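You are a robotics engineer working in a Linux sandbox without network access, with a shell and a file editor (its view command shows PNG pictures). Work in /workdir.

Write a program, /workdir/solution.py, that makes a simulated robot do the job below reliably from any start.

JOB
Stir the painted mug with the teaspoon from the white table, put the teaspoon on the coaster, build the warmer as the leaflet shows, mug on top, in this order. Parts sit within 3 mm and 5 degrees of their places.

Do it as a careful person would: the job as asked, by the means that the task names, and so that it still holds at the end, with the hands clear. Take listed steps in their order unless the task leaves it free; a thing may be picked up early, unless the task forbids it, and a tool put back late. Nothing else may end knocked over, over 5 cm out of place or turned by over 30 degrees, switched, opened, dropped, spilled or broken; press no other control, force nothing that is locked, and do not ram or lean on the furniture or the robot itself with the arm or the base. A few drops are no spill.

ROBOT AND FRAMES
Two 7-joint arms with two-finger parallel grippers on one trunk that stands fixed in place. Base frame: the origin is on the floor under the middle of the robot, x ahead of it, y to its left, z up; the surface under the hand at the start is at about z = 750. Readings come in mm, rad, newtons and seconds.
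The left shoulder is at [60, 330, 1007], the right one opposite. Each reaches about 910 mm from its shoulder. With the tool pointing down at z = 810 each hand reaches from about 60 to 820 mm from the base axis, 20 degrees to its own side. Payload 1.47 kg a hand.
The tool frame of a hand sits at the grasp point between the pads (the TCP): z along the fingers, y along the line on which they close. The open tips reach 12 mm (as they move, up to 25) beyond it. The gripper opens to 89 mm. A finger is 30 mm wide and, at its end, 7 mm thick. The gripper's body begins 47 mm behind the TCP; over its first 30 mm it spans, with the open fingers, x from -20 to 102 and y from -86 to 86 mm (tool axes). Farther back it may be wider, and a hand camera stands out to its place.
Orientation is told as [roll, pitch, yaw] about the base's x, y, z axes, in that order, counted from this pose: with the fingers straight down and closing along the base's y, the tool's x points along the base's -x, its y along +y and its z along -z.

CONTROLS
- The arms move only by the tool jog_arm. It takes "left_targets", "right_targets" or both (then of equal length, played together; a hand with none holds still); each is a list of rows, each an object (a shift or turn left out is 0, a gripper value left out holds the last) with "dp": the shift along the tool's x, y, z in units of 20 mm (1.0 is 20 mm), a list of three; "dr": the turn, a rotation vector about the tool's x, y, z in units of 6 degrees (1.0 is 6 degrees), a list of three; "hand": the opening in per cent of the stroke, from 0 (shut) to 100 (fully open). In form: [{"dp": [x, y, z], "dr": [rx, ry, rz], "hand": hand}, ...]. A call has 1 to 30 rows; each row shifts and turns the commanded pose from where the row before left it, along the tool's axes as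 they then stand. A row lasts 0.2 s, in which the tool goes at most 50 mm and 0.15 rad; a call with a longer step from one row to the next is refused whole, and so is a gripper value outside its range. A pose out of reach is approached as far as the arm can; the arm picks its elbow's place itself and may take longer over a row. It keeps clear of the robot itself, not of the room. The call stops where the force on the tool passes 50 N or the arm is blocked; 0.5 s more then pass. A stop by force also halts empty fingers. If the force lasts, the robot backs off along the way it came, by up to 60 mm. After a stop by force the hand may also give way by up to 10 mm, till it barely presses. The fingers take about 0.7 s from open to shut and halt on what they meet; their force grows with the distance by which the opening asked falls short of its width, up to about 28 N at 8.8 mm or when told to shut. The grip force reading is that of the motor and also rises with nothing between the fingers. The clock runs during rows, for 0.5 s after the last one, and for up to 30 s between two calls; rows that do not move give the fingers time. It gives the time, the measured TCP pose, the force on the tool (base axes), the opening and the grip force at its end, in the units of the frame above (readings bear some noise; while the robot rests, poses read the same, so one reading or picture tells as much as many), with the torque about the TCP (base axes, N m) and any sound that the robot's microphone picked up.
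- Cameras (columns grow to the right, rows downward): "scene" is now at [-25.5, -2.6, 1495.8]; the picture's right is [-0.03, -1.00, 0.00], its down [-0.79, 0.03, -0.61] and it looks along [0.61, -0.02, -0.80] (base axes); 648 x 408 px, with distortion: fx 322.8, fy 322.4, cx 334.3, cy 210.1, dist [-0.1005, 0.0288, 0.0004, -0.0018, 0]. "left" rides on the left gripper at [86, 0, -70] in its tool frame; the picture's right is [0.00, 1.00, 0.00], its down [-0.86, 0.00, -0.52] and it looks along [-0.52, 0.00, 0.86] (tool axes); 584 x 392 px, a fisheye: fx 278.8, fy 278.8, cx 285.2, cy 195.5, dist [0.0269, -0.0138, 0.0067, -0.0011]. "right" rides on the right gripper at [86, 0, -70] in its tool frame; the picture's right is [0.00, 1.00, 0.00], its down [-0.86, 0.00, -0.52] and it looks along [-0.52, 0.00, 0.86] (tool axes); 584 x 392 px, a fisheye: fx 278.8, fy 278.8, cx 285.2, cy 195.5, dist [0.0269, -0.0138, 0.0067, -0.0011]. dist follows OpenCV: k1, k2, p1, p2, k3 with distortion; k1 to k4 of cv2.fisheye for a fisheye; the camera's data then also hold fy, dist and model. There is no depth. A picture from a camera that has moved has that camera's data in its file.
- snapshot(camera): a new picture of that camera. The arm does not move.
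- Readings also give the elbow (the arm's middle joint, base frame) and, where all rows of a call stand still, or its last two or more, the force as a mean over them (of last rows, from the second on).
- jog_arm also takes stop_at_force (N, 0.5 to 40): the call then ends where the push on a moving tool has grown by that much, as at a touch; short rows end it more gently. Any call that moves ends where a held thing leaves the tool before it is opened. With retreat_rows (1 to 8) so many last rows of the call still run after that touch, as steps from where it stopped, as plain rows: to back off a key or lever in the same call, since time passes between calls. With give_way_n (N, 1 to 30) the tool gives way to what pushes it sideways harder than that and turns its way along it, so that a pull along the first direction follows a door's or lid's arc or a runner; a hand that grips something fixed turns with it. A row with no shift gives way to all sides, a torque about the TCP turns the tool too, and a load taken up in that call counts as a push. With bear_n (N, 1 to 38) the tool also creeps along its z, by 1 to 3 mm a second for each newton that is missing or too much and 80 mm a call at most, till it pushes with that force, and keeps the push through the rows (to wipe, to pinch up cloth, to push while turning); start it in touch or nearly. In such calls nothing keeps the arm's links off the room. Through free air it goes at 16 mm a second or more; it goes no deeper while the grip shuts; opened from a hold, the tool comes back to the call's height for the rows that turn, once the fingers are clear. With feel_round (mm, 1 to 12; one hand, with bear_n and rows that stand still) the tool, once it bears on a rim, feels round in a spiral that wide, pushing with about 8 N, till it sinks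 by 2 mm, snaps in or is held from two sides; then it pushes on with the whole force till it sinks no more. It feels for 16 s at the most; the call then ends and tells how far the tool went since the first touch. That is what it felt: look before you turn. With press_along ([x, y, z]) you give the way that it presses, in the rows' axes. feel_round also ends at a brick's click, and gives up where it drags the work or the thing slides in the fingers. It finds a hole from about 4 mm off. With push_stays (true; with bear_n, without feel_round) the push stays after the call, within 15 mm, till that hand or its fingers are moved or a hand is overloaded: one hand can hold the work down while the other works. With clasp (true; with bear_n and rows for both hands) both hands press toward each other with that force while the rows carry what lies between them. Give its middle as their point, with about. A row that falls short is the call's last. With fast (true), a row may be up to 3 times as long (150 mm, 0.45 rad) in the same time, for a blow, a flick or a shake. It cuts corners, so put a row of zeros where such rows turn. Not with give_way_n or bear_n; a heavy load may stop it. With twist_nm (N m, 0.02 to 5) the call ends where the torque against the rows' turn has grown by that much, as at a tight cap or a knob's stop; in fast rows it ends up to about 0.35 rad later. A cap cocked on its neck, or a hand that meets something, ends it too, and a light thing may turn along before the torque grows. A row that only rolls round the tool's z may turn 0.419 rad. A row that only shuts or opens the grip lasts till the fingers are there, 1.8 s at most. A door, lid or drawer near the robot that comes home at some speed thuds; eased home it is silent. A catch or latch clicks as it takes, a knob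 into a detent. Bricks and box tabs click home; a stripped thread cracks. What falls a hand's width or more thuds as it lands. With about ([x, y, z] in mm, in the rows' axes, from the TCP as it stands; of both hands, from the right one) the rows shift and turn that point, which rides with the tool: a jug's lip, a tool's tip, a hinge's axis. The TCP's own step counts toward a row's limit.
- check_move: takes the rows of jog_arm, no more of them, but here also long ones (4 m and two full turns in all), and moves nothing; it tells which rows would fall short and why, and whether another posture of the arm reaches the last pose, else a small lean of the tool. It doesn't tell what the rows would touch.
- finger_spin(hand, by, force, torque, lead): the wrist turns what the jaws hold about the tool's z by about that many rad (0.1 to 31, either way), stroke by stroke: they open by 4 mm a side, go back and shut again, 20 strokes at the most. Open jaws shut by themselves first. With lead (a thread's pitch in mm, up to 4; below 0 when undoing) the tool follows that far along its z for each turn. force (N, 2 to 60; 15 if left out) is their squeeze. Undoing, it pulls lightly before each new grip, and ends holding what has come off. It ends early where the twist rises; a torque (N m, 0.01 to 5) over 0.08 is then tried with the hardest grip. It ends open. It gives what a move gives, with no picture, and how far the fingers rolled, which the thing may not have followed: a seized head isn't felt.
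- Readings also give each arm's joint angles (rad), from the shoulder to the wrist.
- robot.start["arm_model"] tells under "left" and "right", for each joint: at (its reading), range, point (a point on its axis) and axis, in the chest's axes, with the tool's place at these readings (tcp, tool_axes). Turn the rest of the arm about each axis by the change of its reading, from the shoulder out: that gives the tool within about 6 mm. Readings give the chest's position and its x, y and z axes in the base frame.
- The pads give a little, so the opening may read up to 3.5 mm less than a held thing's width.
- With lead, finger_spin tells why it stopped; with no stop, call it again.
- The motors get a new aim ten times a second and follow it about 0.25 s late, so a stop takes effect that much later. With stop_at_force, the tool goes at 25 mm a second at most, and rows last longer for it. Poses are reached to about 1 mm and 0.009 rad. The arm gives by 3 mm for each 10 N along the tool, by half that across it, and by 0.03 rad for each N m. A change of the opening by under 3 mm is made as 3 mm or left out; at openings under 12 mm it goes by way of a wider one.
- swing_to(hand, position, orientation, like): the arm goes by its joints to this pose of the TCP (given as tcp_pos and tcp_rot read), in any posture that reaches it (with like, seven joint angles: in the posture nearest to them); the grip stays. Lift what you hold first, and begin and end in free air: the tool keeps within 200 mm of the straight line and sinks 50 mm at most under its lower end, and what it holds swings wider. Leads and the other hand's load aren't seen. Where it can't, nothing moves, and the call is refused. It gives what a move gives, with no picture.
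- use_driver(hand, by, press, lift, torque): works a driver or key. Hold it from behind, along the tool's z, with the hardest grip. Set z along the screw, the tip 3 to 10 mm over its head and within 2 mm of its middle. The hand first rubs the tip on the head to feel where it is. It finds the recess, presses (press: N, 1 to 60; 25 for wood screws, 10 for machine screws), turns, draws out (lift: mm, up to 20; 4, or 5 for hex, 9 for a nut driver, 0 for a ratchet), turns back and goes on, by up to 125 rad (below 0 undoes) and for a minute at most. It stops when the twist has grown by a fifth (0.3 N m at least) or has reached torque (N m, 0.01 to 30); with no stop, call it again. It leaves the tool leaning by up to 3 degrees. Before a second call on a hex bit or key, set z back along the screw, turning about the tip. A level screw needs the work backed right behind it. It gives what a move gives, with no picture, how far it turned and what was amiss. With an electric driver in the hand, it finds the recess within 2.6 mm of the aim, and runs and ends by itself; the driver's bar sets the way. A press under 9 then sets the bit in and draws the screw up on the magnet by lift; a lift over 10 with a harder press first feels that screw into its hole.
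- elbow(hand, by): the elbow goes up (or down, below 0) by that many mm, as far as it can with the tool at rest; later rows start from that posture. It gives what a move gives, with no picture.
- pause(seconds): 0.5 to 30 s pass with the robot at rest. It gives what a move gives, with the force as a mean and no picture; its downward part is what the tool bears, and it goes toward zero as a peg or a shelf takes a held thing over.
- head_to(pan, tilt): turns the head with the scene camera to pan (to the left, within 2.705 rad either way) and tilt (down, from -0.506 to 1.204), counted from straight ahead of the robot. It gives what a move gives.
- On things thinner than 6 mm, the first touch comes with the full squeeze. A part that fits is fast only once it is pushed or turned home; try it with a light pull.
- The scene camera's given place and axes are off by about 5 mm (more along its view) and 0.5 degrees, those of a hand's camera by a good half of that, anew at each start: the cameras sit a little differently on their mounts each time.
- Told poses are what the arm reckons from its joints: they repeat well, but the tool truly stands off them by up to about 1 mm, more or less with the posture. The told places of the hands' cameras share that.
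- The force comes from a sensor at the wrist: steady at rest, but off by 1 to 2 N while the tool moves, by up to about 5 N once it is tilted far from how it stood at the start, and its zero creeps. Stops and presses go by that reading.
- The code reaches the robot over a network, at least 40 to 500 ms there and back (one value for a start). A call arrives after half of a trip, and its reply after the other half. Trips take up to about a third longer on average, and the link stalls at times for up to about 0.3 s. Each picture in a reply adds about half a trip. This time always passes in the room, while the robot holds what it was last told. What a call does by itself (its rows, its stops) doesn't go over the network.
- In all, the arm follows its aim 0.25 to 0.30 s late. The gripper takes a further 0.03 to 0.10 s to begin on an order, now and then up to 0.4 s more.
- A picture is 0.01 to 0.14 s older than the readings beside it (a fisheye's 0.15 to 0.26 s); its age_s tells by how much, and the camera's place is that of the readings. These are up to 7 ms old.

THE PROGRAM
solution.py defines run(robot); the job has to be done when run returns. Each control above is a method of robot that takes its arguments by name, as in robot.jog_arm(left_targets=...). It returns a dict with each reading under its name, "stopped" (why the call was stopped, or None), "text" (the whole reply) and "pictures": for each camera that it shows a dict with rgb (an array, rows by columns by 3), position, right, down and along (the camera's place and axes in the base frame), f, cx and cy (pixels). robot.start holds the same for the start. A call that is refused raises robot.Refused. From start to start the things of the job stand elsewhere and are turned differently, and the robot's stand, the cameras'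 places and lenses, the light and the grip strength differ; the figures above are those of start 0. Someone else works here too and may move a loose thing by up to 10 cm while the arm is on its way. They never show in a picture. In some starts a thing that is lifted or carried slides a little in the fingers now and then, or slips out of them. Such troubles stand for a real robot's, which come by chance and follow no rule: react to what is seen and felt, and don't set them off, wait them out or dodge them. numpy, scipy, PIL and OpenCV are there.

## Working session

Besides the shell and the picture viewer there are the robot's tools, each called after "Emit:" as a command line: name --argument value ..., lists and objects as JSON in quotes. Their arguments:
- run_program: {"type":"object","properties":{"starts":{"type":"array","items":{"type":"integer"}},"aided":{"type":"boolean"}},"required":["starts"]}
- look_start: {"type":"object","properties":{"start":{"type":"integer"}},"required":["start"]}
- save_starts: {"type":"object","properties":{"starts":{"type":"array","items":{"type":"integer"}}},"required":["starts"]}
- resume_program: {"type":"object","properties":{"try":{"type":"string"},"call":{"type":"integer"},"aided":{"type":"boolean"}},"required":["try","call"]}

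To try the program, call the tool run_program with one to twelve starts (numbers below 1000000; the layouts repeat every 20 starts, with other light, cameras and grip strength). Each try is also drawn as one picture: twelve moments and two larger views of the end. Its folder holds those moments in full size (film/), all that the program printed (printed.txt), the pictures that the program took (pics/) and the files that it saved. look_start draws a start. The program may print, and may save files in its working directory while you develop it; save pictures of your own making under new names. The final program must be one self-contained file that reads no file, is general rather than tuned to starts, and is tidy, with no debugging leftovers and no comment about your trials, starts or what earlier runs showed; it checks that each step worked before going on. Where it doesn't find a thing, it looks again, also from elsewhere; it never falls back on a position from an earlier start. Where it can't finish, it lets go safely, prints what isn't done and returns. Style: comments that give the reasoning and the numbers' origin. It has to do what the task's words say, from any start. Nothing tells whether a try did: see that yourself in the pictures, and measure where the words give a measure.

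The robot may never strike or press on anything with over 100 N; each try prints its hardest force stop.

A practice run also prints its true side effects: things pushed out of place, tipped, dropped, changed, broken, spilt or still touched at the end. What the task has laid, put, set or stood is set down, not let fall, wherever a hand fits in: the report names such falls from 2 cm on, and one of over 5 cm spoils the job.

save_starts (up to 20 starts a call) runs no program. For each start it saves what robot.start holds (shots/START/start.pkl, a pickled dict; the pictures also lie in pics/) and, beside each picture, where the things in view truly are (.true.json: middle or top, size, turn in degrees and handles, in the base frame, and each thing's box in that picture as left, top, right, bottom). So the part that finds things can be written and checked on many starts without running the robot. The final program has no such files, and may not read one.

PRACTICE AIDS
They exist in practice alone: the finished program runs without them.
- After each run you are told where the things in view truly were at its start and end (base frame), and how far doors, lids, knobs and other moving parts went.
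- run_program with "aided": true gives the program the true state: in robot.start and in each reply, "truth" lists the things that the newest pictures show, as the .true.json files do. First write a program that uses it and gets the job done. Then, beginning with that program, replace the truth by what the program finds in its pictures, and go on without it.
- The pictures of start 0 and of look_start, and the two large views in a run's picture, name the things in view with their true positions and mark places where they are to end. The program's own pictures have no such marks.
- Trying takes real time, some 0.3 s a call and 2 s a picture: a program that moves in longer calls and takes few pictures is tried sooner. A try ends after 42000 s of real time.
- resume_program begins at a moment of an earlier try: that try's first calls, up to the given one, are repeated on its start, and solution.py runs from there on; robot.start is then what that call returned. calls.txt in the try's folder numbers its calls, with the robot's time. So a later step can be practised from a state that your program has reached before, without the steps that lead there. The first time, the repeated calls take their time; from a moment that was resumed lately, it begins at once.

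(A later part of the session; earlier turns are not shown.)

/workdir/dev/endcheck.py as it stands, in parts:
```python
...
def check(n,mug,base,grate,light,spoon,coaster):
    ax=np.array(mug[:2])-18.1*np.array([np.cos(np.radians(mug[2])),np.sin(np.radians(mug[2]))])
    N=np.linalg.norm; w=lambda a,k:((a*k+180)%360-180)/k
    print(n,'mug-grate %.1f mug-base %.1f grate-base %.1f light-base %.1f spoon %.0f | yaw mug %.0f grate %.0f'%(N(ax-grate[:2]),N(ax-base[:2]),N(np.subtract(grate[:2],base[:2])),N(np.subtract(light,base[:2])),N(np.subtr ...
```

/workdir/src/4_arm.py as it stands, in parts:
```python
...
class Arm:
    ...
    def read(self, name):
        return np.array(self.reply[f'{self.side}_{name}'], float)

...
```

Emit:
run_program --starts '[195,196,197,198,199,200,201,202,203,204,205,206]'

```text
start 195: the program ran to its end; ended at 652 s after 337 calls; force stops 0; side effects: none; picture: runs/030_start195/film.png
truly, at the start (base frame, mm): teaspoon middle [637.0, -176.0, 757.0], turned 13.0 degrees; painted mug middle [545.0, 91.0, 801.0], turned 8.0 degrees; coaster middle [627.0, -309.0, 753.0], turned 161.0 degrees; warmer base middle [647.0, -43.0, 759.0], turned -75.0 degrees; warmer leg middle [542.0, 297.0, 793.0], turned -90.0 degrees; warmer leg middle [582.0, 297.0, 793.0], turned -90.0 degrees; warmer leg middle [542.0, 261.0, 793.0], turned -90.0 degrees; warmer leg middle [582.0, 261.0, 793.0], turned -90.0 degrees; tea light middle [533.0, 223.0, 769.0], turned -90.0 degrees; warmer grate middle [675.0, 255.0, 775.0], turned -90.0 degrees
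truly, at the end (base frame, mm): teaspoon middle [625.0, -302.0, 762.0], turned -75.0 degrees; painted mug middle [644.0, -26.0, 870.0], turned 104.0 degrees; coaster middle [627.0, -309.0, 753.0], turned 161.0 degrees; warmer base middle [647.0, -44.0, 759.0], turned -75.0 degrees; warmer leg middle [701.0, -74.0, 789.0], turned -32.0 degrees; warmer leg middle [678.0, 10.0, 789.0], turned 16.0 degrees; warmer leg middle [617.0, -96.0, 789.0], turned -25.0 degrees; warmer leg middle [595.0, -13.0, 789.0], turned -130.0 degrees; tea light middle [646.0, -43.0, 765.0], turned 144.0 degrees; warmer grate middle [648.0, -44.0, 825.0], turned -165.0 degrees; kitchen scale middle [655.0, 600.0, 759.0], turned -87.0 degrees; napkin middle [661.0, -477.0, 752.0], its own corners [[589.0, -391.0, 751.0], [586.0, -403.0, 752.0], [594.0, -400.0, 753.0], [596.0, -400.0, 755.0]], 27% lying open
truly, parts that move: kitchen scale tare button slides from 0 (shut) to 2 (open) mm: -0 at the start, -0 to -0 on the way, -0 at the end; syrup bottle flip lid turns from 0 (shut) to 150 (open) degrees: -0 at the start, -0 to -0 on the way, -0 at the end

start 196: the program ran to its end; ended at 670 s after 359 calls; force stops 0; side effects: none; picture: runs/030_start196/film.png
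truly, at the start (base frame, mm): teaspoon middle [489.0, 76.0, 757.0], turned -95.0 degrees; painted mug middle [547.0, 359.0, 801.0], turned 34.0 degrees; coaster middle [609.0, -324.0, 753.0], turned -62.0 degrees; warmer base middle [600.0, -98.0, 759.0], turned 93.0 degrees; warmer leg middle [542.0, 247.0, 793.0], turned -90.0 degrees; warmer leg middle [582.0, 247.0, 793.0], turned -90.0 degrees; warmer leg middle [542.0, 211.0, 793.0], turned -90.0 degrees; warmer leg middle [582.0, 211.0, 793.0], turned -90.0 degrees; tea light middle [564.0, 169.0, 769.0], turned -90.0 degrees; warmer grate middle [675.0, 205.0, 775.0], turned -90.0 degrees; kitchen scale tare button middle [572.0, 491.0, 769.0], slid to -0.0 (shut 0.0, open 2.0)
truly, at the end (base frame, mm): teaspoon middle [607.0, -319.0, 762.0], turned -60.0 degrees; painted mug middle [602.0, -116.0, 870.0], turned -87.0 degrees; coaster middle [610.0, -325.0, 753.0], turned -62.0 degrees; warmer base middle [600.0, -98.0, 759.0], turned 93.0 degrees; warmer leg middle [646.0, -139.0, 789.0], turned 123.0 degrees; warmer leg middle [559.0, -144.0, 789.0], turned 130.0 degrees; warmer leg middle [555.0, -58.0, 789.0], turned -86.0 degrees; tea light middle [601.0, -99.0, 765.0], turned 138.0 degrees; warmer grate middle [601.0, -98.0, 825.0], turned -177.0 degrees; kitchen scale middle [655.0, 550.0, 759.0], turned -87.0 degrees; napkin middle [661.0, -526.0, 752.0], its own corners [[589.0, -441.0, 751.0], [586.0, -453.0, 752.0], [594.0, -450.0, 753.0], [596.0, -449.0, 755.0]], 27% lying open
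truly, parts that move: kitchen scale tare button slides from 0 (shut) to 2 (open) mm: -0 at the start, -0 to -0 on the way, -0 at the end; syrup bottle flip lid turns from 0 (shut) to 150 (open) degrees: -0 at the start, -0 to -0 on the way, -0 at the end
the teaspoon does not sit right; trying again

start 197: the program ran to its end; ended at 577 s after 308 calls; force stops 0; side effects: none; picture: runs/030_start197/film.png
truly, at the start (base frame, mm): teaspoon middle [456.0, -193.0, 757.0], turned -165.0 degrees; painted mug middle [692.0, 32.0, 801.0], turned -61.0 degrees; coaster middle [487.0, 51.0, 753.0], turned -69.0 degrees; warmer base middle [677.0, -161.0, 759.0], turned -120.0 degrees; warmer leg middle [592.0, 247.0, 793.0], turned -90.0 degrees; warmer leg middle [632.0, 247.0, 793.0], turned -90.0 degrees; warmer leg middle [592.0, 211.0, 793.0], turned -90.0 degrees; warmer leg middle [632.0, 211.0, 793.0], turned -90.0 degrees; tea light middle [629.0, 139.0, 767.0], turned -116.0 degrees; warmer grate middle [725.0, 205.0, 775.0], turned -90.0 degrees; warmer board middle [680.0, 205.0, 762.0], turned -90.0 degrees
truly, at the end (base frame, mm): teaspoon middle [488.0, 46.0, 762.0], turned 105.0 degrees; painted mug middle [693.0, -169.0, 870.0], turned -31.0 degrees; coaster middle [487.0, 51.0, 753.0], turned -69.0 degrees; warmer base middle [677.0, -161.0, 759.0], turned -120.0 degrees; warmer leg middle [693.0, -220.0, 789.0], turned -61.0 degrees; warmer leg middle [618.0, -176.0, 789.0], turned -31.0 degrees; warmer leg middle [736.0, -146.0, 789.0], turned -135.0 degrees; warmer leg middle [662.0, -102.0, 789.0], turned 164.0 degrees; tea light middle [678.0, -163.0, 765.0], turned -126.0 degrees; warmer grate middle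 [678.0, -160.0, 825.0], turned -121.0 degrees
truly, parts that move: kitchen scale tare button slides from 0 (shut) to 2 (open) mm: -0 at the start, -0 to -0 on the way, -0 at the end; syrup bottle flip lid turns from 0 (shut) to 150 (open) degrees: -0 at the start, -0 to -0 on the way, -0 at the end

start 198: the program ran to its end; ended at 668 s after 337 calls; force stops 0; side effects: none; picture: runs/030_start198/film.png
truly, at the start (base frame, mm): teaspoon middle [347.0, -8.0, 757.0], turned 88.0 degrees; painted mug middle [552.0, 152.0, 801.0], turned -92.0 degrees; coaster middle [482.0, -237.0, 753.0], turned -96.0 degrees; warmer base middle [516.0, 2.0, 759.0], turned -92.0 degrees; warmer leg middle [492.0, 347.0, 793.0], turned -90.0 degrees; warmer leg middle [532.0, 347.0, 793.0], turned -90.0 degrees; warmer leg middle [492.0, 311.0, 793.0], turned -90.0 degrees; warmer leg middle [532.0, 311.0, 793.0], turned -90.0 degrees; tea light middle [467.0, 264.0, 767.0], turned -44.0 degrees; warmer grate middle [625.0, 305.0, 775.0], turned -90.0 degrees
truly, at the end (base frame, mm): teaspoon middle [478.0, -238.0, 762.0], turned 0.0 degrees; painted mug middle [517.0, 20.0, 870.0], turned 88.0 degrees; coaster middle [482.0, -237.0, 753.0], turned -96.0 degrees; warmer base middle [516.0, 2.0, 759.0], turned -91.0 degrees; warmer leg middle [558.0, -42.0, 789.0], turned 15.0 degrees; warmer leg middle [472.0, -40.0, 789.0], turned 14.0 degrees; warmer leg middle [560.0, 44.0, 789.0], turned -166.0 degrees; warmer leg middle [474.0, 46.0, 789.0], turned 119.0 degrees; tea light middle [517.0, 2.0, 765.0], turned 15.0 degrees; warmer grate middle [517.0, 1.0, 825.0], turned -1.0 degrees; kitchen scale tare button middle [522.0,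 590.0, 769.0], slid to -0.0 (shut 0.0, open 2.0); kitchen scale middle [605.0, 650.0, 759.0], turned -87.0 degrees; lid middle [685.0, 425.0, 849.0], turned -75.0 degrees; napkin middle [611.0, -427.0, 752.0], its own corners [[539.0, -341.0, 751.0], [536.0, -353.0, 752.0], [544.0, -350.0, 753.0], [546.0, -350.0, 755.0]], 27% lying open
truly, parts that move: kitchen scale tare button slides from 0 (shut) to 2 (open) mm: -0 at the start, -0 to -0 on the way, -0 at the end; syrup bottle flip lid turns from 0 (shut) to 150 (open) degrees: -0 at the start, -0 to -0 on the way, -0 at the end

start 199: the program ran to its end; ended at 584 s after 313 calls; force stops 0; side effects: none; picture: runs/030_start199/film.png
truly, at the start (base frame, mm): teaspoon middle [654.0, 116.0, 757.0], turned -112.0 degrees; painted mug middle [424.0, 70.0, 801.0], turned 126.0 degrees; coaster middle [599.0, -253.0, 753.0], turned 145.0 degrees; warmer base middle [570.0, -38.0, 759.0], turned -83.0 degrees; warmer leg middle [542.0, 347.0, 793.0], turned -90.0 degrees; warmer leg middle [582.0, 347.0, 793.0], turned -90.0 degrees; warmer leg middle [542.0, 311.0, 793.0], turned -90.0 degrees; warmer leg middle [582.0, 311.0, 793.0], turned -90.0 degrees; tea light middle [517.0, 255.0, 767.0], turned 153.0 degrees; warmer grate middle [675.0, 305.0, 775.0], turned -90.0 degrees
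truly, at the end (base frame, mm): teaspoon middle [596.0, -248.0, 762.0], turned -60.0 degrees; painted mug middle [573.0, -55.0, 870.0], turned -83.0 degrees; coaster middle [599.0, -253.0, 753.0], turned 145.0 degrees; warmer base middle [570.0, -38.0, 759.0], turned -83.0 degrees; warmer leg middle [618.0, -75.0, 789.0], turned 127.0 degrees; warmer leg middle [533.0, -86.0, 789.0], turned -8.0 degrees; warmer leg middle [608.0, 10.0, 789.0], turned -142.0 degrees; warmer leg middle [522.0, -1.0, 789.0], turned -127.0 degrees; tea light middle [571.0, -37.0, 765.0], turned -150.0 degrees; warmer grate middle [571.0, -38.0, 825.0], turned -173.0 degrees; kitchen scale tare button middle [572.0, 591.0, 769.0], slid to -0.0 (shut 0.0, open 2.0); kitchen scale middle [655.0, 650.0, 759.0], turned -87.0 degrees
truly, parts that move: kitchen scale tare button slides from 0 (shut) to 2 (open) mm: -0 at the start, -0 to -0 on the way, -0 at the end; syrup bottle flip lid turns from 0 (shut) to 150 (open) degrees: -0 at the start, -0 to -0 on the way, -0 at the end

start 200: the program ran to its end; ended at 587 s after 328 calls; force stops 0; side effects: none; picture: runs/030_start200/film.png
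truly, at the start (base frame, mm): teaspoon middle [462.0, 1.0, 757.0], turned 44.0 degrees; painted mug middle [549.0, 145.0, 801.0], turned -6.0 degrees; coaster middle [616.0, -244.0, 753.0], turned -38.0 degrees; warmer base middle [633.0, -31.0, 759.0], turned 0.0 degrees; warmer leg middle [542.0, 347.0, 793.0], turned -90.0 degrees; warmer leg middle [582.0, 347.0, 793.0], turned -90.0 degrees; warmer leg middle [542.0, 311.0, 793.0], turned -90.0 degrees; warmer leg middle [582.0, 311.0, 793.0], turned -90.0 degrees; tea light middle [546.0, 252.0, 769.0], turned 8.0 degrees; warmer grate middle [675.0, 305.0, 775.0], turned -90.0 degrees
truly, at the end (base frame, mm): teaspoon middle [610.0, -235.0, 762.0], turned -60.0 degrees; painted mug middle [633.0, -13.0, 870.0], turned 90.0 degrees; coaster middle [616.0, -244.0, 753.0], turned -38.0 degrees; warmer base middle [634.0, -31.0, 759.0], turned 0.0 degrees; warmer leg middle [677.0, -74.0, 789.0], turned -16.0 degrees; warmer leg middle [591.0, -74.0, 789.0], turned -58.0 degrees; warmer leg middle [677.0, 13.0, 789.0], turned -120.0 degrees; warmer leg middle [590.0, 13.0, 789.0], turned -60.0 degrees; tea light middle [633.0, -32.0, 765.0], turned 69.0 degrees; warmer grate middle [634.0, -30.0, 825.0], turned 180.0 degrees; kitchen scale middle [655.0, 650.0, 759.0], turned -87.0 degrees
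truly, parts that move: kitchen scale tare button slides from 0 (shut) to 2 (open) mm: -0 at the start, -0 to -0 on the way, -0 at the end; syrup bottle flip lid turns from 0 (shut) to 150 (open) degrees: -0 at the start, -0 to -0 on the way, -0 at the end
the grate slipped out of the fingers; trying again

start 201: the program ran to its end; ended at 641 s after 337 calls; force stops 0; side effects: none; picture: runs/030_start201/film.png
truly, at the start (base frame, mm): teaspoon middle [413.0, -48.0, 757.0], turned -73.0 degrees; painted mug middle [426.0, 108.0, 801.0], turned -149.0 degrees; coaster middle [578.0, -279.0, 753.0], turned 135.0 degrees; warmer base middle [573.0, -47.0, 759.0], turned -77.0 degrees; warmer leg middle [492.0, 297.0, 793.0], turned -90.0 degrees; warmer leg middle [532.0, 297.0, 793.0], turned -90.0 degrees; warmer leg middle [492.0, 261.0, 793.0], turned -90.0 degrees; warmer leg middle [532.0, 261.0, 793.0], turned -90.0 degrees; tea light middle [470.0, 212.0, 768.0], turned 1.0 degrees; warmer grate middle [625.0, 255.0, 775.0], turned -90.0 degrees; warmer board middle [580.0, 255.0, 762.0], turned -90.0 degrees; lid middle [685.0, 375.0, 849.0], turned -75.0 degrees
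truly, at the end (base frame, mm): teaspoon middle [575.0, -273.0, 762.0], turned -76.0 degrees; painted mug middle [579.0, -63.0, 870.0], turned -77.0 degrees; coaster middle [578.0, -279.0, 753.0], turned 135.0 degrees; warmer base middle [573.0, -46.0, 759.0], turned -77.0 degrees; warmer leg middle [625.0, -78.0, 789.0], turned -17.0 degrees; warmer leg middle [542.0, -98.0, 789.0], turned -17.0 degrees; warmer leg middle [522.0, -14.0, 789.0], turned -46.0 degrees; tea light middle [573.0, -46.0, 765.0], turned 43.0 degrees; warmer grate middle [575.0, -45.0, 825.0], turned -167.0 degrees; kitchen scale tare button middle [522.0, 540.0, 769.0], slid to -0.0 (shut 0.0, open 2.0); kitchen scale middle [605.0, 600.0, 759.0], turned -87.0 degrees; napkin middle [611.0, -477.0, 752.0], its own corners [[539.0, -391.0, 751.0], [536.0, -403.0, 752.0], [544.0, -400.0, 753.0], [546.0, -400.0, 755.0]], 27% lying open
truly, parts that move: kitchen scale tare button slides from 0 (shut) to 2 (open) mm: -0 at the start, -0 to -0 on the way, -0 at the end; syrup bottle flip lid turns from 0 (shut) to 150 (open) degrees: -0 at the start, -0 to -0 on the way, -0 at the end

start 202: the program ran to its end; ended at 633 s after 372 calls; force stops 0; side effects: none; picture: runs/030_start202/film.png
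truly, at the start (base frame, mm): teaspoon middle [348.0, -133.0, 757.0], turned 16.0 degrees; painted mug middle [620.0, 139.0, 801.0], turned 88.0 degrees; coaster middle [586.0, -225.0, 753.0], turned 28.0 degrees; warmer base middle [519.0, -23.0, 759.0], turned -82.0 degrees; warmer leg middle [492.0, 347.0, 793.0], turned -90.0 degrees; warmer leg middle [532.0, 347.0, 793.0], turned -90.0 degrees; warmer leg middle [492.0, 311.0, 793.0], turned -90.0 degrees; warmer leg middle [532.0, 311.0, 793.0], turned -90.0 degrees; tea light middle [529.0, 265.0, 769.0], turned -122.0 degrees; warmer grate middle [625.0, 305.0, 775.0], turned -90.0 degrees; warmer board middle [580.0, 305.0, 762.0], turned -90.0 degrees
truly, at the end (base frame, mm): teaspoon middle [584.0, -221.0, 762.0], turned -74.0 degrees; painted mug middle [535.0, -22.0, 870.0], turned 9.0 degrees; coaster middle [586.0, -225.0, 753.0], turned 28.0 degrees; warmer base middle [517.0, -23.0, 759.0], turned -81.0 degrees; warmer leg middle [566.0, -59.0, 789.0], turned 8.0 degrees; warmer leg middle [481.0, -73.0, 789.0], turned -80.0 degrees; warmer leg middle [468.0, 12.0, 789.0], turned -52.0 degrees; tea light middle [518.0, -24.0, 765.0], turned -20.0 degrees; warmer grate middle [518.0, -24.0, 825.0], turned -80.0 degrees; kitchen scale tare button middle [522.0, 590.0, 769.0], slid to -0.0 (shut 0.0, open 2.0); kitchen scale middle [605.0, 650.0, 759.0], turned -87.0 degrees; lid middle [685.0, 425.0, 849.0], turned -75.0 degrees; napkin middle [611.0, -427.0, 752.0], its own corners [[539.0, -341.0, 751.0], [536.0, -353.0, 752.0], [544.0, -350.0, 753.0], [546.0, -350.0, 755.0]], 27% lying open
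truly, parts that move: kitchen scale tare button slides from 0 (shut) to 2 (open) mm: -0 at the start, -0 to -0 on the way, -0 at the end; syrup bottle flip lid turns from 0 (shut) to 150 (open) degrees: -0 at the start, -0 to -0 on the way, -0 at the end
the tea light seems to have been moved; trying again

start 203: the program ran to its end; ended at 618 s after 321 calls; force stops 0; side effects: none; picture: runs/030_start203/film.png
truly, at the start (base frame, mm): teaspoon middle [612.0, -210.0, 757.0], turned 1.0 degrees; painted mug middle [661.0, 44.0, 801.0], turned -3.0 degrees; coaster middle [638.0, -351.0, 753.0], turned 78.0 degrees; warmer base middle [668.0, -97.0, 759.0], turned -74.0 degrees; warmer leg middle [570.0, 241.0, 793.0], turned -96.0 degrees; warmer leg middle [610.0, 236.0, 793.0], turned -96.0 degrees; warmer leg middle [566.0, 205.0, 793.0], turned -96.0 degrees; warmer leg middle [606.0, 201.0, 793.0], turned -96.0 degrees; tea light middle [584.0, 161.0, 769.0], turned -96.0 degrees; warmer grate middle [698.0, 185.0, 775.0], turned -96.0 degrees
truly, at the end (base frame, mm): teaspoon middle [637.0, -344.0, 762.0], turned -75.0 degrees; painted mug middle [684.0, -91.0, 870.0], turned 15.0 degrees; coaster middle [638.0, -351.0, 753.0], turned 78.0 degrees; warmer base middle [668.0, -96.0, 759.0], turned -74.0 degrees; warmer leg middle [720.0, -126.0, 789.0], turned -45.0 degrees; warmer leg middle [698.0, -43.0, 789.0], turned -37.0 degrees; warmer leg middle [637.0, -149.0, 789.0], turned -30.0 degrees; warmer leg middle [614.0, -66.0, 789.0], turned -132.0 degrees; tea light middle [667.0, -96.0, 765.0], turned 143.0 degrees; warmer grate middle [667.0, -96.0, 825.0], turned -75.0 degrees; kitchen scale tare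 button middle [622.0, 490.0, 769.0], slid to -0.0 (shut 0.0, open 2.0)
truly, parts that move: kitchen scale tare button slides from 0 (shut) to 2 (open) mm: -0 at the start, -0 to -0 on the way, -0 at the end; syrup bottle flip lid turns from 0 (shut) to 150 (open) degrees: -0 at the start, -0 to -0 on the way, -0 at the end

start 204: the program ran to its end; ended at 506 s after 295 calls; force stops 0; side effects: none; picture: runs/030_start204/film.png
truly, at the start (base frame, mm): teaspoon middle [478.0, -332.0, 757.0], turned -46.0 degrees; painted mug middle [467.0, -100.0, 801.0], turned -107.0 degrees; coaster middle [585.0, -475.0, 753.0], turned -77.0 degrees; warmer base middle [639.0, -176.0, 759.0], turned -68.0 degrees; warmer leg middle [542.0, 147.0, 793.0], turned -90.0 degrees; warmer leg middle [582.0, 147.0, 793.0], turned -90.0 degrees; warmer leg middle [542.0, 111.0, 793.0], turned -90.0 degrees; warmer leg middle [582.0, 111.0, 793.0], turned -90.0 degrees; tea light middle [564.0, 69.0, 769.0], turned -90.0 degrees; warmer grate middle [675.0, 105.0, 775.0], turned -90.0 degrees; kitchen scale tare button middle [572.0, 391.0, 769.0], slid to -0.0 (shut 0.0, open 2.0); kitchen scale middle [655.0, 450.0, 759.0], turned -87.0 degrees
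truly, at the end (base frame, mm): teaspoon middle [583.0, -470.0, 762.0], turned -90.0 degrees; painted mug middle [646.0, -192.0, 870.0], turned -69.0 degrees; coaster middle [585.0, -475.0, 753.0], turned -77.0 degrees; warmer base middle [639.0, -176.0, 759.0], turned -69.0 degrees; warmer leg middle [664.0, -120.0, 789.0], turned -23.0 degrees; warmer leg middle [584.0, -152.0, 789.0], turned -8.0 degrees; warmer leg middle [695.0, -200.0, 789.0], turned 128.0 degrees; warmer leg middle [615.0, -232.0, 789.0], turned 67.0 degrees; tea light middle [639.0, -177.0, 765.0], turned -69.0 degrees; warmer grate middle [639.0, -175.0, 825.0], turned -159.0 degrees; napkin middle [661.0, -626.0, 752.0], its own corners [[589.0, -541.0, 751.0], [586.0, -553.0, 752.0], [594.0, -550.0, 753.0], [596.0, -549.0, 755.0]], 27% lying open; kitchen scale tare button middle [572.0, 391.0, 769.0], slid to -0.0 (shut 0.0, open 2.0)
truly, parts that move: kitchen scale tare button slides from 0 (shut) to 2 (open) mm: -0 at the start, -0 to -0 on the way, -0 at the end; syrup bottle flip lid turns from 0 (shut) to 150 (open) degrees: -0 at the start, -0 to -0 on the way, -0 at the end

start 205: the program ran to its end; ended at 529 s after 310 calls; force stops 0; side effects: none; picture: runs/030_start205/film.png
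truly, at the start (base frame, mm): teaspoon middle [687.0, -380.0, 757.0], turned 15.0 degrees; painted mug middle [689.0, -70.0, 801.0], turned -70.0 degrees; coaster middle [526.0, -376.0, 753.0], turned 33.0 degrees; warmer base middle [621.0, -225.0, 759.0], turned 87.0 degrees; warmer leg middle [592.0, 147.0, 793.0], turned -90.0 degrees; warmer leg middle [632.0, 147.0, 793.0], turned -90.0 degrees; warmer leg middle [592.0, 111.0, 793.0], turned -90.0 degrees; warmer leg middle [632.0, 111.0, 793.0], turned -90.0 degrees; tea light middle [578.0, 38.0, 767.0], turned -156.0 degrees; warmer grate middle [725.0, 105.0, 775.0], turned -90.0 degrees
truly, at the end (base frame, mm): teaspoon middle [525.0, -380.0, 763.0], turned 75.0 degrees; painted mug middle [621.0, -243.0, 870.0], turned -93.0 degrees; coaster middle [526.0, -376.0, 753.0], turned 33.0 degrees; warmer base middle [621.0, -225.0, 759.0], turned 87.0 degrees; warmer leg middle [662.0, -271.0, 789.0], turned -18.0 degrees; warmer leg middle [575.0, -267.0, 789.0], turned -78.0 degrees; warmer leg middle [666.0, -185.0, 789.0], turned -92.0 degrees; warmer leg middle [580.0, -181.0, 789.0], turned 117.0 degrees; tea light middle [621.0, -225.0, 765.0], turned -159.0 degrees; warmer grate middle [622.0, -226.0, 825.0], turned -3.0 degrees; napkin middle [711.0, -627.0, 752.0], its own corners [[639.0, -541.0, 751.0], [636.0, -553.0, 752.0], [644.0, -550.0, 753.0], [646.0, -550.0, 755.0]], 27% lying open
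truly, parts that move: kitchen scale tare button slides from 0 (shut) to 2 (open) mm: -0 at the start, -0 to -0 on the way, -0 at the end; syrup bottle flip lid turns from 0 (shut) to 150 (open) degrees: -0 at the start, -0 to -0 on the way, -0 at the end

start 206: the program ran to its end; ended at 554 s after 308 calls; force stops 0; side effects: none; picture: runs/030_start206/film.png
truly, at the start (base frame, mm): teaspoon middle [435.0, -123.0, 757.0], turned -103.0 degrees; painted mug middle [595.0, -19.0, 801.0], turned 133.0 degrees; coaster middle [517.0, -376.0, 753.0], turned -129.0 degrees; warmer base middle [564.0, -181.0, 759.0], turned -92.0 degrees; warmer leg middle [492.0, 197.0, 793.0], turned -90.0 degrees; warmer leg middle [532.0, 197.0, 793.0], turned -90.0 degrees; warmer leg middle [492.0, 161.0, 793.0], turned -90.0 degrees; warmer leg middle [532.0, 161.0, 793.0], turned -90.0 degrees; tea light middle [494.0, 122.0, 769.0], turned 93.0 degrees; warmer grate middle [625.0, 155.0, 775.0], turned -90.0 degrees
truly, at the end (base frame, mm): teaspoon middle [513.0, -364.0, 762.0], turned -75.0 degrees; painted mug middle [561.0, -196.0, 870.0], turned -93.0 degrees; coaster middle [517.0, -376.0, 753.0], turned -129.0 degrees; warmer base middle [563.0, -179.0, 759.0], turned -92.0 degrees; warmer leg middle [522.0, -134.0, 789.0], turned 43.0 degrees; warmer leg middle [517.0, -220.0, 789.0], turned 119.0 degrees; warmer leg middle [607.0, -138.0, 789.0], turned -47.0 degrees; warmer leg middle [604.0, -224.0, 789.0], turned 133.0 degrees; tea light middle [562.0, -179.0, 765.0], turned 16.0 degrees; warmer grate middle [563.0, -178.0, 825.0], turned 178.0 degrees; kitchen scale tare button middle [522.0, 440.0, 769.0], slid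 to -0.0 (shut 0.0, open 2.0); napkin middle [611.0, -577.0, 752.0], its own corners [[539.0, -491.0, 751.0], [536.0, -503.0, 752.0], [544.0, -500.0, 753.0], [546.0, -500.0, 755.0]], 27% lying open; kitchen scale middle [605.0, 500.0, 759.0], turned -87.0 degrees
truly, parts that move: kitchen scale tare button slides from 0 (shut) to 2 (open) mm: -0 at the start, -0 to -0 on the way, -0 at the end; syrup bottle flip lid turns from 0 (shut) to 150 (open) degrees: -0 at the start, -0 to -0 on the way, -0 at the end
the mug seems to have been moved; trying again
```

```bash
cd /workdir && md5sum solution.py && cat dev/endcheck.py && cat /tmp/ec.py; ls runs | tail -14; ls runs/030_start196 runs/030_start196/pics | tail -40
```

```text
2c56504d2d748f33c1dc5e32174e4be5  solution.py
import numpy as np,sys
def check(n,mug,base,grate,light,spoon,coaster):
    ax=np.array(mug[:2])-18.1*np.array([np.cos(np.radians(mug[2])),np.sin(np.radians(mug[2]))])
    N=np.linalg.norm; w=lambda a,k:((a*k+180)%360-180)/k
    print(n,'mug-grate %.1f mug-base %.1f grate-base %.1f light-base %.1f spoon %.0f | yaw mug %.0f grate %.0f'%(N(ax-grate[:2]),N(ax-base[:2]),N(np.subtract(grate[:2],base[:2])),N(np.subtract(light,base[:2])),N(np.subtract(spoon,coaster)),w(mug[2]-grate[2]-90,2),w(grate[2]-base[2],4)))
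exec(open('/workdir/dev/endcheck.py').read())
import numpy as np
D={183:((685,-90,16),(668,-96,-74),(668,-95,-74),(668,-95),(637,-347),(638,-351),[(721,-126),(698,-43),(639,-149),(615,-66)]),
184:((645,-192,-69),(639,-177,-69),(640,-175,-159),(639,-177),(585,-469),(585,-475),[(664,-121),(583,-152),(694,-201),(615,-232)]),
185:((620,-243,-93),(621,-225,87),(622,-226,-3),(621,-225),(524,-380),(526,-376),[(661,-271),(575,-266),(666,-185),(580,-180)]),
186:((564,-198,-92),(564,-180,-92),(565,-181,178),(563,-180),(517,-371),(517,-376),[(523,-136),(519,-222),(609,-139),(606,-225)]),
187:((645,-194,113),(651,-210,-156),(652,-209,-156),(651,-209),(628,-377),(628,-381),[(674,-154),(595,-189),(709,-232),(630,-267)]),
188:((616,-38,1),(599,-38,-89),(599,-38,-89),(598,-37),(574,-231),(575,-235),[(643,-80),(557,-82),(641,6),(555,4)]),
189:((574,-269,-54),(563,-256,37),(563,-255,-144),(564,-256),(576,-448),(578,-456),[(572,-196),(503,-247),(624,-265),(554,-316)]),
190:((663,-247,81),(659,-264,-98),(660,-263,171),(660,-264),(601,-454),(601,-460),[(695,-313),(611,-301),(708,-228),(623,-215)]),
191:((663,-16,0),(645,-15,-90),(645,-15,-90),(646,-16),(595,-221),(594,-228),[(689,-59),(602,-58),(603,27)]),
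192:((614,-70,-180),(632,-70,-89),(633,-70,-89),(631,-69),(566,-232),(566,-240),[(676,-113),(590,-114),(675,-27),(588,-28)]),
193:((709,-168,-53),(697,-155,-53),(698,-153,-143),(696,-154),(598,-350),(597,-355),[(706,-94),(637,-147),(758,-163),(689,-215)]),
194:((650,-160,-176),(668,-159,5),(667,-159,-85),(667,-158),(737,-341),(739,-345),[(715,-198),(628,-206),(706,-112),(621,-119)])}
for n,d in D.items():
    check(n,*d[:6]); b=complex(*d[1][:2]); S=[b+complex(x,y)*np.exp(1j*np.radians(d[1][2])) for x in(43,-43) for y in(43,-43)]
    print('    legs',[round(min(abs(complex(*l)-s) for s in S),1).item() for l in d[6]])
029_start193
029_start194
030_start195
030_start196
030_start197
030_start198
030_start199
030_start200
030_start201
030_start202
030_start203
030_start204
030_start205
030_start206
269_left.json
269_left.png
272_left.json
272_left.png
279_left.json
279_left.png
289_left.json
289_left.png
292_left.json
292_left.png
296_left.json
296_left.png
313_left.json
313_left.png
316_left.json
316_left.png
326_right.json
326_right.png
330_right.json
330_right.png
340_right.json
340_right.png
343_right.json
343_right.png
351_right.json
351_right.png
354_right.json
354_right.png
361_left.json
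361_left.png
365_left.json
365_left.png
375_left.json
375_left.png
378_left.json
378_left.png
389_left.json
389_left.png
397_right.json
397_right.png
```

```bash
cd /workdir && cat > /tmp/ec2.py <<'E'
exec(open('/workdir/dev/endcheck.py').read())
D={195:((644,-26,104),(647,-44,-75),(648,-44,-165),(646,-43),(625,-302),(627,-309)),196:((602,-116,-87),(600,-98,93),(601,-98,-177),(601,-99),(607,-319),(610,-325)),197:((693,-169,-31),(677,-161,-120),(678,-160,-121),(678,-163),(488,46),(487,51)),198:((517,20,88),(516,2,-91),(517,1,-1),(517,2),(478,-238),(482,-237)),199:((573,-55,-83),(570,-38,-83),(571,-38,-173),(571,-37),(596,-248),(599,-253)),200:((633,-13,90),(634,-31,0),(634,-30,180),(633,-32),(610,-235),(616,-244)),201:((579,-63,-77),(573,-46,-77),(575,-45,-167),(573,-46),(575,-273),(578,-279)),202:((535,-22,9),(517,-23,-81),(518,-24,-80),(518,-24),(584,-221),(586,-225)),203:((684,-91,15),(668,-96,-74),(667,-96,-75),(667,-96),(637,-344),(638,-351)),204:((646,-192,-69),(639,-176,-69),(639,-175,-159),(639,-177),(583,-470),(585,-475)),205:((621,-243,-93),(621,-225,87),(622,-226,-3),(621,-225),(525,-380),(526,-376)),206:((561,-196,-93),(563,-179,-92),(563,-178,178),(562,-179),(513,-364),(517,-376))}
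for n,d in D.items(): check(n,*d)
E
python3 /tmp/ec2.py; for n in 196 201 202; do echo == $n; ls runs/030_start$n; ls runs/030_start$n/film; cat runs/030_start$n/printed.txt | tail -20; ls runs/030_start$n/pics/*.png | tail -14 | xargs -n1 basename | tr '\n' ' '; done
```

```text
195 mug-grate 0.6 mug-base 1.4 grate-base 1.0 light-base 1.4 spoon 7 | yaw mug -1 grate 0
196 mug-grate 0.1 mug-base 1.1 grate-base 1.0 light-base 1.4 spoon 7 | yaw mug 0 grate 0
197 mug-grate 0.6 mug-base 1.4 grate-base 1.4 light-base 2.2 spoon 5 | yaw mug 0 grate -1
198 mug-grate 1.1 mug-base 0.4 grate-base 1.4 light-base 1.0 spoon 4 | yaw mug -1 grate 0
199 mug-grate 1.0 mug-base 1.2 grate-base 1.0 light-base 1.4 spoon 6 | yaw mug 0 grate 0
200 mug-grate 1.5 mug-base 1.0 grate-base 1.0 light-base 1.4 spoon 11 | yaw mug 0 grate 0
201 mug-grate 0.4 mug-base 2.0 grate-base 2.2 light-base 0.0 spoon 7 | yaw mug 0 grate 0
202 mug-grate 1.2 mug-base 1.8 grate-base 1.4 light-base 1.4 spoon 4 | yaw mug -1 grate 1
203 mug-grate 0.6 mug-base 1.5 grate-base 1.0 light-base 1.0 spoon 7 | yaw mug 0 grate -1
204 mug-grate 0.5 mug-base 1.0 grate-base 1.0 light-base 1.0 spoon 5 | yaw mug 0 grate 0
205 mug-grate 1.1 mug-base 1.0 grate-base 1.4 light-base 0.0 spoon 4 | yaw mug 0 grate 0
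206 mug-grate 1.1 mug-base 1.5 grate-base 1.0 light-base 1.0 spoon 13 | yaw mug -1 grate 0
== 196
calls.txt
film
film.png
pics
printed.txt
solution.py
00_0s.png
01_30s.png
02_84s.png
03_107s.png
04_146s.png
05_194s.png
06_229s.png
07_290s.png
08_367s.png
09_462s.png
10_541s.png
11_670s.png
the teaspoon does not sit right; trying again
313_left.png 316_left.png 326_right.png 330_right.png 340_right.png 343_right.png 351_right.png 354_right.png 361_left.png 365_left.png 375_left.png 378_left.png 389_left.png 397_right.png == 201
calls.txt
film
film.png
pics
printed.txt
solution.py
00_0s.png
01_26s.png
02_80s.png
03_99s.png
04_131s.png
05_180s.png
06_230s.png
07_289s.png
08_359s.png
09_421s.png
10_524s.png
11_641s.png
290_left.png 297_right.png 306_right.png 313_right.png 316_right.png 329_right.png 334_right.png 340_left.png 344_left.png 353_left.png 356_left.png 363_left.png 371_left.png 376_right.png == 202
calls.txt
film
film.png
pics
printed.txt
solution.py
00_0s.png
01_26s.png
02_78s.png
03_112s.png
04_145s.png
05_192s.png
06_229s.png
07_286s.png
08_366s.png
09_452s.png
10_531s.png
11_633s.png
the tea light seems to have been moved; trying again
334_left.png 338_left.png 342_left.png 354_left.png 357_left.png 367_left.png 370_left.png 373_left.png 377_left.png 386_left.png 389_left.png 393_left.png 401_left.png 410_right.png 
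```

```bash
cd /workdir && python3 - <<'E'
from PIL import Image, ImageDraw
import glob,os
for n in (196,201,202):
    fs=sorted(glob.glob(f'runs/030_start{n}/pics/*.png'))[-12:]
    W=Image.new('RGB',(584*3,392*4))
    for i,f in enumerate(fs):
        im=Image.open(f).convert('RGB').resize((584,392)); ImageDraw.Draw(im).text((5,5),f'{n} '+os.path.basename(f),fill=(255,0,0))
        W.paste(im,(584*(i%3),392*(i//3)))
    W.save(f'/tmp/last_{n}.png')
E
```

```text
(no output)
```

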